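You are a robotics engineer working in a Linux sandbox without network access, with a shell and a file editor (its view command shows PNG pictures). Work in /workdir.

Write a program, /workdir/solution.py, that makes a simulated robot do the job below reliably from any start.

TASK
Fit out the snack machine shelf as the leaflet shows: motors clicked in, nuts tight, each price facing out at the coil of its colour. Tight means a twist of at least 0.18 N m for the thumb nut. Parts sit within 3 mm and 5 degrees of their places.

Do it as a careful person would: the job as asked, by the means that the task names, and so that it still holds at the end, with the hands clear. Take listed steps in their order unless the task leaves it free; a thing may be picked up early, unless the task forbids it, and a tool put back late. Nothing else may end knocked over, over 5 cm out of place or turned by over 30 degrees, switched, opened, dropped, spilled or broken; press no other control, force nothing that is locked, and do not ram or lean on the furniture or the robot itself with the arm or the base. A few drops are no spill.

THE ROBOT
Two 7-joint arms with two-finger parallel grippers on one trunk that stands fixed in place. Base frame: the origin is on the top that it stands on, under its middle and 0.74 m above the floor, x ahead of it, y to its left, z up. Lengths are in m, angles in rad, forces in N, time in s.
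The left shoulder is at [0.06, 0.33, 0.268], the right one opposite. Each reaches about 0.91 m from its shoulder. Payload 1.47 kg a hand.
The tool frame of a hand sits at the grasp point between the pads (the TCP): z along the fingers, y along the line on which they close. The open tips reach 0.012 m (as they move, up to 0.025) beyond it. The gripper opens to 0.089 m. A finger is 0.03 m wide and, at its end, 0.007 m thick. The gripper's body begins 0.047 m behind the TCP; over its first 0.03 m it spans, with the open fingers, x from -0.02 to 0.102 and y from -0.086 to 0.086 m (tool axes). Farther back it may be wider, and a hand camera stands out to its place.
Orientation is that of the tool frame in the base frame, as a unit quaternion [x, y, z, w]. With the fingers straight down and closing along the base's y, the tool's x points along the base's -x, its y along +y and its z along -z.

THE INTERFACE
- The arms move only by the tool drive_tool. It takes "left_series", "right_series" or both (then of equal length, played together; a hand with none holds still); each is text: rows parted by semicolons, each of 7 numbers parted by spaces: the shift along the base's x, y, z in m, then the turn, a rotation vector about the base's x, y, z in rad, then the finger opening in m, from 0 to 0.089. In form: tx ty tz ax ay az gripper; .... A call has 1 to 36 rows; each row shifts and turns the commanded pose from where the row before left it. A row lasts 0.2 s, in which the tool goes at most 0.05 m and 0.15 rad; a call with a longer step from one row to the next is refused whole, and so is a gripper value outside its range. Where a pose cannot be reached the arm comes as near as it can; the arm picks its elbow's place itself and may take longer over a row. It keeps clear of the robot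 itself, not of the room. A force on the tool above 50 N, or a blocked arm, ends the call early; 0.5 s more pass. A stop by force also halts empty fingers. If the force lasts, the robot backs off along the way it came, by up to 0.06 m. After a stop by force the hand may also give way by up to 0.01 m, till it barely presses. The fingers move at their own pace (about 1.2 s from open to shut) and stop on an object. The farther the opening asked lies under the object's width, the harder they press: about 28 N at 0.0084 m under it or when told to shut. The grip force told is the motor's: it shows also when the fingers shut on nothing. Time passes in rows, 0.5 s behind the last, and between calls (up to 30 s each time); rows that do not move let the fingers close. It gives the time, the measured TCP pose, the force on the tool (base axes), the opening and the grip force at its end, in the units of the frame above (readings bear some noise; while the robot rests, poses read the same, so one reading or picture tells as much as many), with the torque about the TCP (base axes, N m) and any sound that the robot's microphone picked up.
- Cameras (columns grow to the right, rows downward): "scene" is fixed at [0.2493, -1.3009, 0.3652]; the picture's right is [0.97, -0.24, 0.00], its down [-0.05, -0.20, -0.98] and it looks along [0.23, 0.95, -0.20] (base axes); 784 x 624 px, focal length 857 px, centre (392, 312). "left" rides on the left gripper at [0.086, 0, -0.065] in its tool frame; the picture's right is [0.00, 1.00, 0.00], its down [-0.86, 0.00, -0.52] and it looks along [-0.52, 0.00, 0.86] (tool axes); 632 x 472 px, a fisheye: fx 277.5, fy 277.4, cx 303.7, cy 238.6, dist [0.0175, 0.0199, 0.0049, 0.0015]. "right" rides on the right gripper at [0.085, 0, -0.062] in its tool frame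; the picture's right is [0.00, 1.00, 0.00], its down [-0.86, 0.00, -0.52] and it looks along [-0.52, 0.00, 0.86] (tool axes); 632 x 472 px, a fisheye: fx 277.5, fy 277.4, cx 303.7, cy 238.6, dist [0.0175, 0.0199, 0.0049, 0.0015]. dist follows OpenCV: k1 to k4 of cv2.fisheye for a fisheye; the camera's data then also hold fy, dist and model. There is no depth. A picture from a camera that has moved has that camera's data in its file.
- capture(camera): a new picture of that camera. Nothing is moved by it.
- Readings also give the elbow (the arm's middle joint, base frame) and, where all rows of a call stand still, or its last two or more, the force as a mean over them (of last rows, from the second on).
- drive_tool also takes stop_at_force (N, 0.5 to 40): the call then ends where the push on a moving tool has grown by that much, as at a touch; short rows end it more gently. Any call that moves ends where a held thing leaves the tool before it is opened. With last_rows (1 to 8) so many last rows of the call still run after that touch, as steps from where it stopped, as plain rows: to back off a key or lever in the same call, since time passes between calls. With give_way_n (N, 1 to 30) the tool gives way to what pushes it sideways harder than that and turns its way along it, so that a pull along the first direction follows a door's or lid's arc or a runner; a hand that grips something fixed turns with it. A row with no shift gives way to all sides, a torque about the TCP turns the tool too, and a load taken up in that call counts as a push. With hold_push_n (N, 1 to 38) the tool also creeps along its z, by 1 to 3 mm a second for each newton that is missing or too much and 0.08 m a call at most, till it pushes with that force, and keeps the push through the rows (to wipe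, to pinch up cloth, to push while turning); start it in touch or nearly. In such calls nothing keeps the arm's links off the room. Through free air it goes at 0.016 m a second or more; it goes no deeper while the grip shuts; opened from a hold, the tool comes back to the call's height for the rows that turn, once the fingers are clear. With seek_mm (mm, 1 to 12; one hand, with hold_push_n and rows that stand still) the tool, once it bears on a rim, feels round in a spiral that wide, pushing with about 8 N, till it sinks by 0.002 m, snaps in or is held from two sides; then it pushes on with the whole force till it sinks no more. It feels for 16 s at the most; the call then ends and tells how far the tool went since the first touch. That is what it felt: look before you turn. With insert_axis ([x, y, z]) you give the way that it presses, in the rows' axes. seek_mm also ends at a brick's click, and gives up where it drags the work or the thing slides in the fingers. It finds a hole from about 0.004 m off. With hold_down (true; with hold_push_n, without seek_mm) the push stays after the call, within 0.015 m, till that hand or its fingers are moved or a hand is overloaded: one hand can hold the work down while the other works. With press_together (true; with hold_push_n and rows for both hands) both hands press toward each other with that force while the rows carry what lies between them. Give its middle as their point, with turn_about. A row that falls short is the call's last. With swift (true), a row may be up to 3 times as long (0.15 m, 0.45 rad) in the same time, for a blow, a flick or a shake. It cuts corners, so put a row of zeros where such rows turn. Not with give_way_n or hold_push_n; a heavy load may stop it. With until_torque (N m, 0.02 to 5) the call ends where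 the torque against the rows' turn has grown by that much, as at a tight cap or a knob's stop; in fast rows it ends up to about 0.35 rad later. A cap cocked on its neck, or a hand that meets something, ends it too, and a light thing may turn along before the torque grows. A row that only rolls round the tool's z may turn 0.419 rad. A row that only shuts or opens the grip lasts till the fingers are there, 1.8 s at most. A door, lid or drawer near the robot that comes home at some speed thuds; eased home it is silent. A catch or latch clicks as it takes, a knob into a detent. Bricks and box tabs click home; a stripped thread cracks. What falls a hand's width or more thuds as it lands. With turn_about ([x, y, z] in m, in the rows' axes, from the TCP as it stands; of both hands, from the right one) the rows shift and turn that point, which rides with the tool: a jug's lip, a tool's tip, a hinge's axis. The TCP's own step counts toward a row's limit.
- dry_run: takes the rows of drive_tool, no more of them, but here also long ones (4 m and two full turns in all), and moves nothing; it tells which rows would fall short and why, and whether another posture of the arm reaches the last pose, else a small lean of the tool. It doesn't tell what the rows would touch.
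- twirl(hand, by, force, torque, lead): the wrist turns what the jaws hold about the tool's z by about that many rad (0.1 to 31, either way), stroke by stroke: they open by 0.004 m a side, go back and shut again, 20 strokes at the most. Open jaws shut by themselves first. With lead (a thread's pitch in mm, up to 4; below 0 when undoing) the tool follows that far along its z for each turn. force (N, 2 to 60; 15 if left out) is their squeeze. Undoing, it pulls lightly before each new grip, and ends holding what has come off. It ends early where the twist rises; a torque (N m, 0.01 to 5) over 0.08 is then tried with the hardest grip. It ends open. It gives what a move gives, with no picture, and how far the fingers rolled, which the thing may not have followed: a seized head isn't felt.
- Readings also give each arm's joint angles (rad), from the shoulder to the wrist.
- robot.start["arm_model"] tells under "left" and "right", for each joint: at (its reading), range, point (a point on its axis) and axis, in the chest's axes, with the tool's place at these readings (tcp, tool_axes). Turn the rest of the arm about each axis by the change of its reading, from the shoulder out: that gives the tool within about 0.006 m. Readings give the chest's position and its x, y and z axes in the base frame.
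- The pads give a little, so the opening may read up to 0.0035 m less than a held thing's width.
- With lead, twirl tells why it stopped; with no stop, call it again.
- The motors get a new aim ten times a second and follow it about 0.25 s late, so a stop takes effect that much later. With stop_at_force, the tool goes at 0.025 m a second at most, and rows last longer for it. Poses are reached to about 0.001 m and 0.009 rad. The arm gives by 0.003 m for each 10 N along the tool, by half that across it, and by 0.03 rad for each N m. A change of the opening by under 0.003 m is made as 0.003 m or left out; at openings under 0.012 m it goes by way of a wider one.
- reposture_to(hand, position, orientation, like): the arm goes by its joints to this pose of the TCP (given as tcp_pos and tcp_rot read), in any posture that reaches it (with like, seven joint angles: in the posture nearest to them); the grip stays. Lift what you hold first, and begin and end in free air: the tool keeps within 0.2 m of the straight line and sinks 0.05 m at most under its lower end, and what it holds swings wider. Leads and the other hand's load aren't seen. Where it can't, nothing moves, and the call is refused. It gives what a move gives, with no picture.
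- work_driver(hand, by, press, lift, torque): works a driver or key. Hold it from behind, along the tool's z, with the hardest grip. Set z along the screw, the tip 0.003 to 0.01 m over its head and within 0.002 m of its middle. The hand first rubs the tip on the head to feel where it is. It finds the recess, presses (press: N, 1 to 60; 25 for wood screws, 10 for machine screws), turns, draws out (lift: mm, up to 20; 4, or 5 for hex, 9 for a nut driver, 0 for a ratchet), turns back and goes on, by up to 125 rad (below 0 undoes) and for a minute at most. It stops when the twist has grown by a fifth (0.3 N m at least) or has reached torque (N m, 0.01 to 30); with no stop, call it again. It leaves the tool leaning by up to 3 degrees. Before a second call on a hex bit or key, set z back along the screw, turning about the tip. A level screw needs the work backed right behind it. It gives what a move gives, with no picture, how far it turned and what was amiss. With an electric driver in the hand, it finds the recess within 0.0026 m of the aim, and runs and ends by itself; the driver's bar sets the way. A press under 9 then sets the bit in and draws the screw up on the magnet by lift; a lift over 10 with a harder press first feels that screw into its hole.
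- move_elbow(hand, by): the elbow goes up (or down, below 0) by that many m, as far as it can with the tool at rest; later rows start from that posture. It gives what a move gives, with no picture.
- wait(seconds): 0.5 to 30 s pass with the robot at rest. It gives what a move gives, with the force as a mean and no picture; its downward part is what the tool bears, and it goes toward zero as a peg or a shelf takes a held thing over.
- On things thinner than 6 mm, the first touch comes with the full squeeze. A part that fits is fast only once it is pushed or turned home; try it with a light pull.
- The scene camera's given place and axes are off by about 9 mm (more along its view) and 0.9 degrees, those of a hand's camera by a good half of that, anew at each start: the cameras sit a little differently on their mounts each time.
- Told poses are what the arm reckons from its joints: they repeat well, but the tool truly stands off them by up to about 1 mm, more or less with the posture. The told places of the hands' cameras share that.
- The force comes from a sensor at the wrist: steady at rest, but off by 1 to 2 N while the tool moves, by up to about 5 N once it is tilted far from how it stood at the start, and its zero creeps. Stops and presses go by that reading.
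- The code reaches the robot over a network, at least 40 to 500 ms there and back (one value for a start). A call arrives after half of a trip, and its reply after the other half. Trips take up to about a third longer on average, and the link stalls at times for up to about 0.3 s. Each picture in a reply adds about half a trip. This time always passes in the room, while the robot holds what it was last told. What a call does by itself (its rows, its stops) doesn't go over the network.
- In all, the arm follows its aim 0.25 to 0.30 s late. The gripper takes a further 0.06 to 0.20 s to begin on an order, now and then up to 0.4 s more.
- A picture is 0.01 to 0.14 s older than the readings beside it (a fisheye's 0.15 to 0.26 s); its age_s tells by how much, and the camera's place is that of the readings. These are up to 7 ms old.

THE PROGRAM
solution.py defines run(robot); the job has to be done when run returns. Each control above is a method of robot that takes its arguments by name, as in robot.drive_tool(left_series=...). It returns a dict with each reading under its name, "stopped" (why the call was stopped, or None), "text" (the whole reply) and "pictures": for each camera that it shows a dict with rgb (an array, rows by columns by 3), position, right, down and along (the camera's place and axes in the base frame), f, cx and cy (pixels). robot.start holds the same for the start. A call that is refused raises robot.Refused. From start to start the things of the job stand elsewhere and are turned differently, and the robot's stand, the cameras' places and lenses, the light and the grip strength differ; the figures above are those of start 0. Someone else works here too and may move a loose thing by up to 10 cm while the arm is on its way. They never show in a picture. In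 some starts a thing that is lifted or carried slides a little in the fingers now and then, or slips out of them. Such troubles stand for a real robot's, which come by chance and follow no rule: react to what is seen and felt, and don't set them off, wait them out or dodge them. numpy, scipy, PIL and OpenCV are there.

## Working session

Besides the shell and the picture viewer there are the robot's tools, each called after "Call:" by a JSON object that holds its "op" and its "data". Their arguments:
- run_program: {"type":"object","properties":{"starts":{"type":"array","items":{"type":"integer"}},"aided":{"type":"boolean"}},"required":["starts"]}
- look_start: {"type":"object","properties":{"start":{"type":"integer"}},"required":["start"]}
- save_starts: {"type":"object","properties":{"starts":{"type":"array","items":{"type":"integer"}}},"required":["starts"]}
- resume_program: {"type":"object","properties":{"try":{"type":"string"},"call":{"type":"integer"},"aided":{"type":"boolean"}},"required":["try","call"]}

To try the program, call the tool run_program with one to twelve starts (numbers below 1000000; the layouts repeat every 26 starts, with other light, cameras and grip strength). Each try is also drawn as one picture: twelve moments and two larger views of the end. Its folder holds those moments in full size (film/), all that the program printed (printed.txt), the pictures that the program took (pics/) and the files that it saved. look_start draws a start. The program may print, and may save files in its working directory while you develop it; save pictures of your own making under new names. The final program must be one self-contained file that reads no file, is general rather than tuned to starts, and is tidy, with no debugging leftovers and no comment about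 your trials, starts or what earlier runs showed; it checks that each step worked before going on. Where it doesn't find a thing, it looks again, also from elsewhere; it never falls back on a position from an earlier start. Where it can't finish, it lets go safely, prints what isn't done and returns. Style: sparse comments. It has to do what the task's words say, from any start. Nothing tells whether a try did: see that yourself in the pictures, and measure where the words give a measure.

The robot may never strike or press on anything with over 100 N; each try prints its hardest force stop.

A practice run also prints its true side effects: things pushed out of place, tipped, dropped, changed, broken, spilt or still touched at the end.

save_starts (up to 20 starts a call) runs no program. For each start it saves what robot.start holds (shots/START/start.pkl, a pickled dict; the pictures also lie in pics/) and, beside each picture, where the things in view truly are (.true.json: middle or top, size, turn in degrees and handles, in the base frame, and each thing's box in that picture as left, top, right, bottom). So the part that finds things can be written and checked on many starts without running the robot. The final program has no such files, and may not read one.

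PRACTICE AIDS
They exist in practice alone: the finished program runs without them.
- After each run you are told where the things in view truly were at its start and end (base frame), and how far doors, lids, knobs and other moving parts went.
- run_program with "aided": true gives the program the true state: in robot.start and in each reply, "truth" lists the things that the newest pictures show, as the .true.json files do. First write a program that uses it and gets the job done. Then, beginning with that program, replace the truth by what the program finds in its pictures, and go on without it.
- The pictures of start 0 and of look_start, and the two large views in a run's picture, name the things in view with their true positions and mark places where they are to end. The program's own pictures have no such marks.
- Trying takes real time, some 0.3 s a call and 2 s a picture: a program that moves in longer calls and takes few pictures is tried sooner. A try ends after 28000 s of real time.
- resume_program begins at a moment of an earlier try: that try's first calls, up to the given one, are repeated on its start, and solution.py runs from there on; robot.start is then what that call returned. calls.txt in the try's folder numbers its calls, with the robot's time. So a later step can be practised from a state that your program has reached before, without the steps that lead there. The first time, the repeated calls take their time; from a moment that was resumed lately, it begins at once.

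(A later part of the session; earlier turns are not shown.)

View /tmp/nuts135b.png

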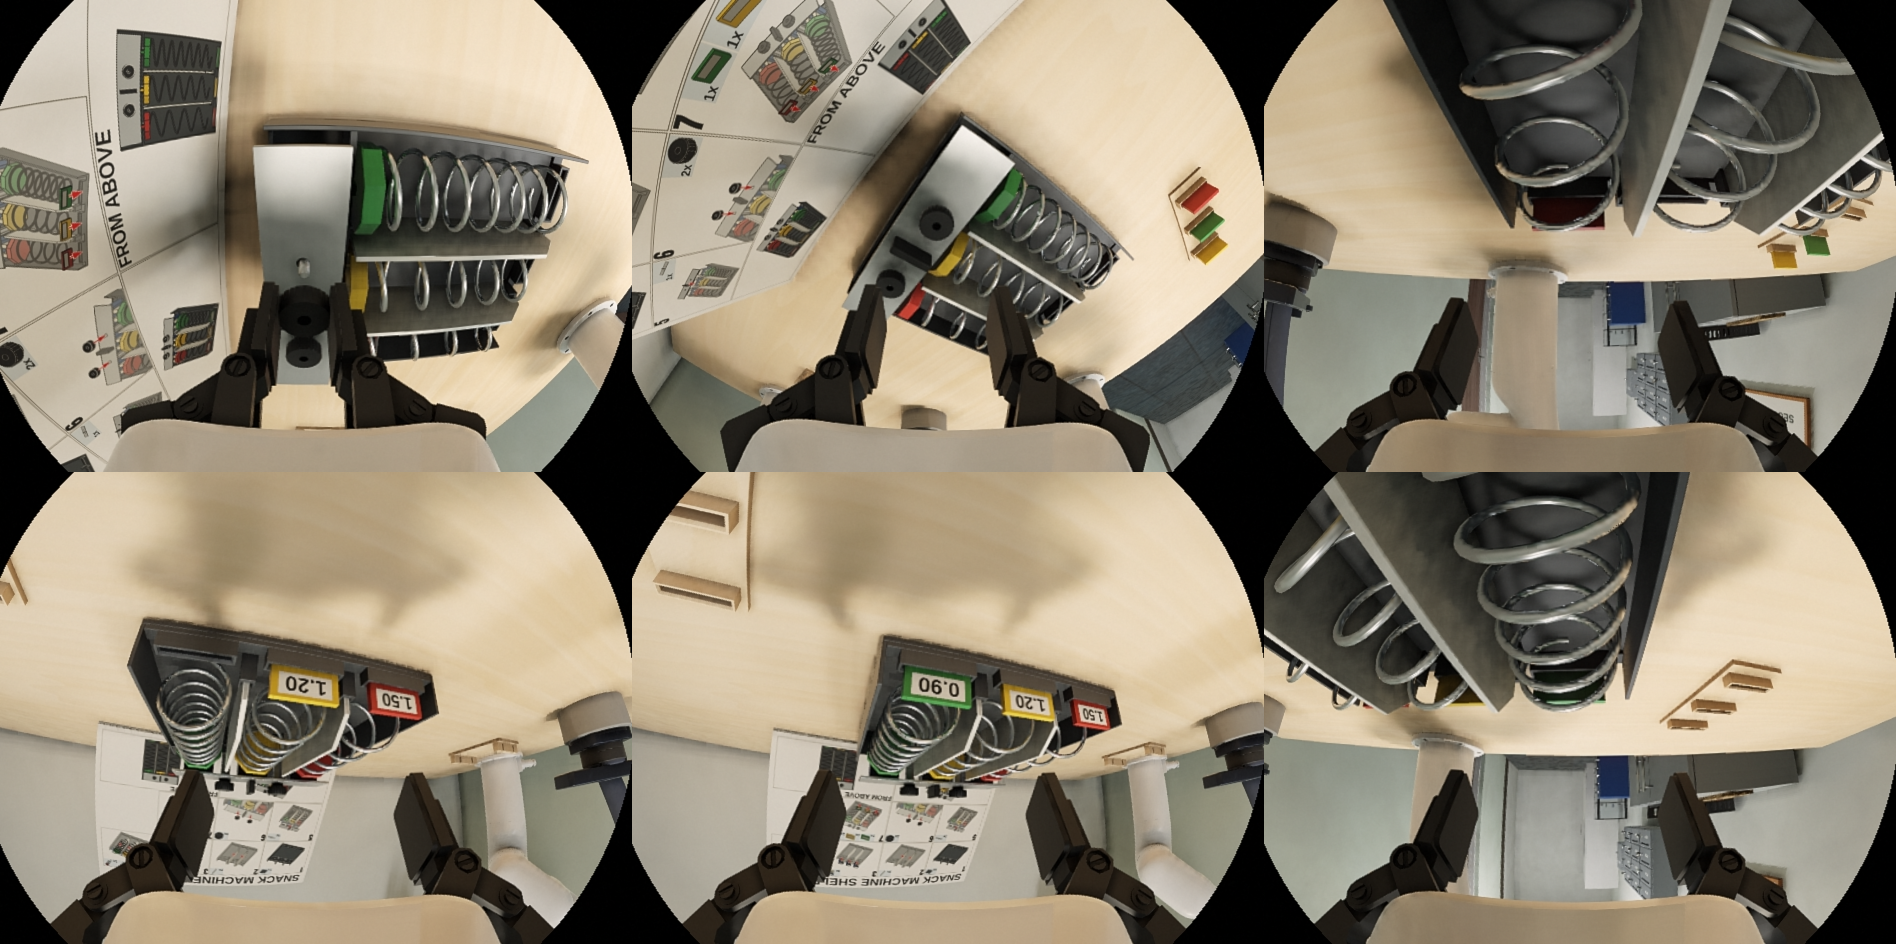

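```bash
cd /workdir && python3 -c "
from PIL import Image, ImageDraw
import glob,json,numpy as np
ds=[d for d in sorted(glob.glob('runs/051_*')) if not d.endswith('135')]
W=Image.new('RGB',(632*3,472*3))
for i,d in enumerate(ds):
    ps=sorted([p for p in glob.glob(d+'/pics/*.png') if 'scene' not in p],key=lambda p:int(p.split('/')[-1].split('_')[0]))
    im=Image.open(ps[-2]).convert('RGB').rotate(180)
    ImageDraw.Draw(im).text((5,5),d[-3:]+' '+ps[-2].split('/')[-1],fill=(255,255,0))
    W.paste(im,(632*(i%3),472*(i//3)))
W.save('/tmp/ends051.png')
"
```

```text
(no output)
```

View /tmp/ends051.png

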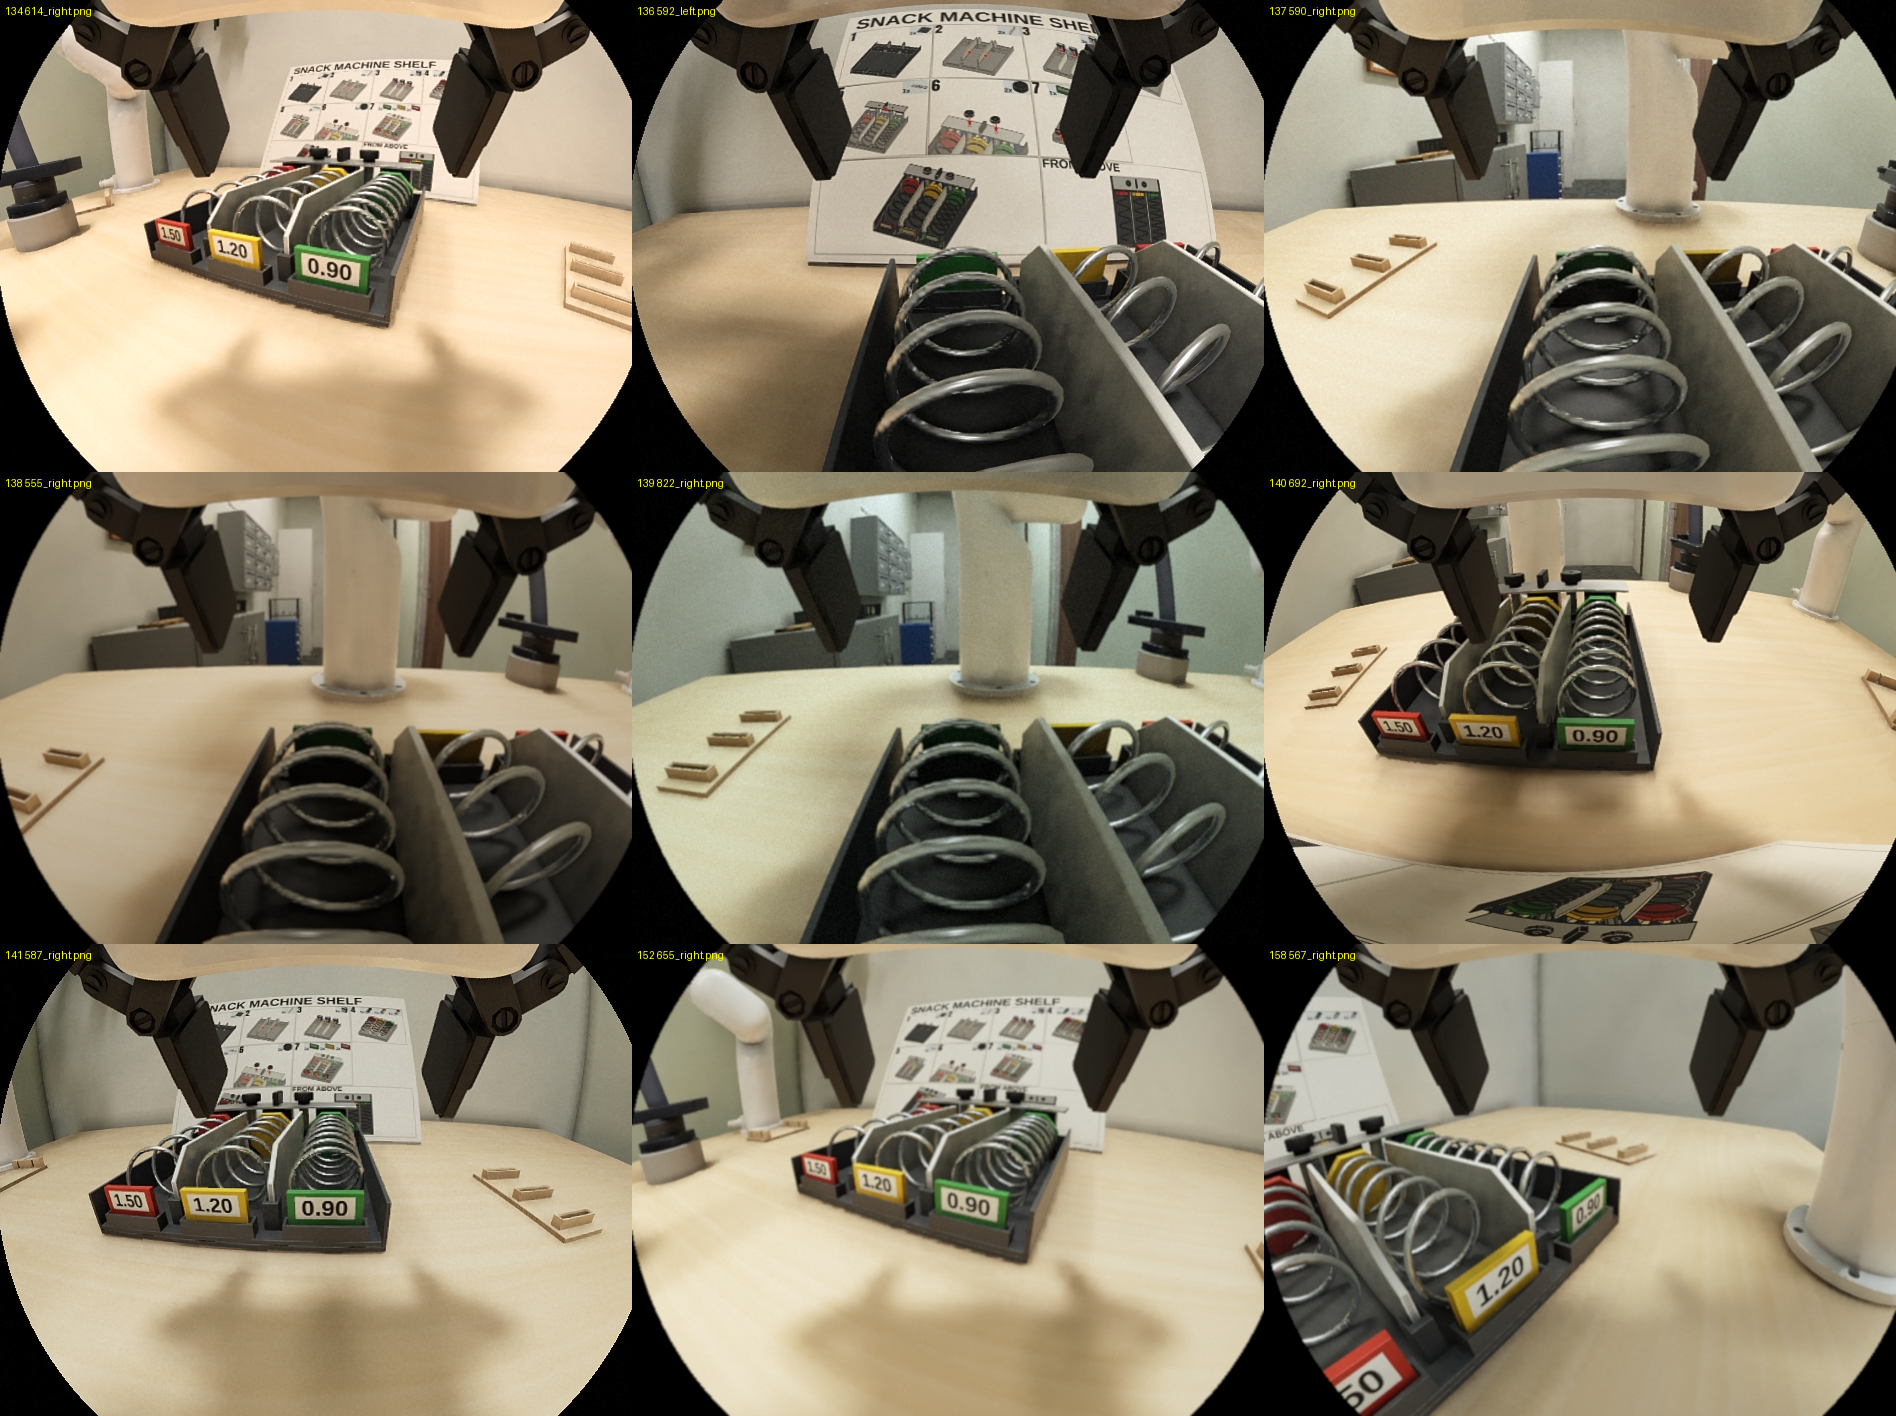

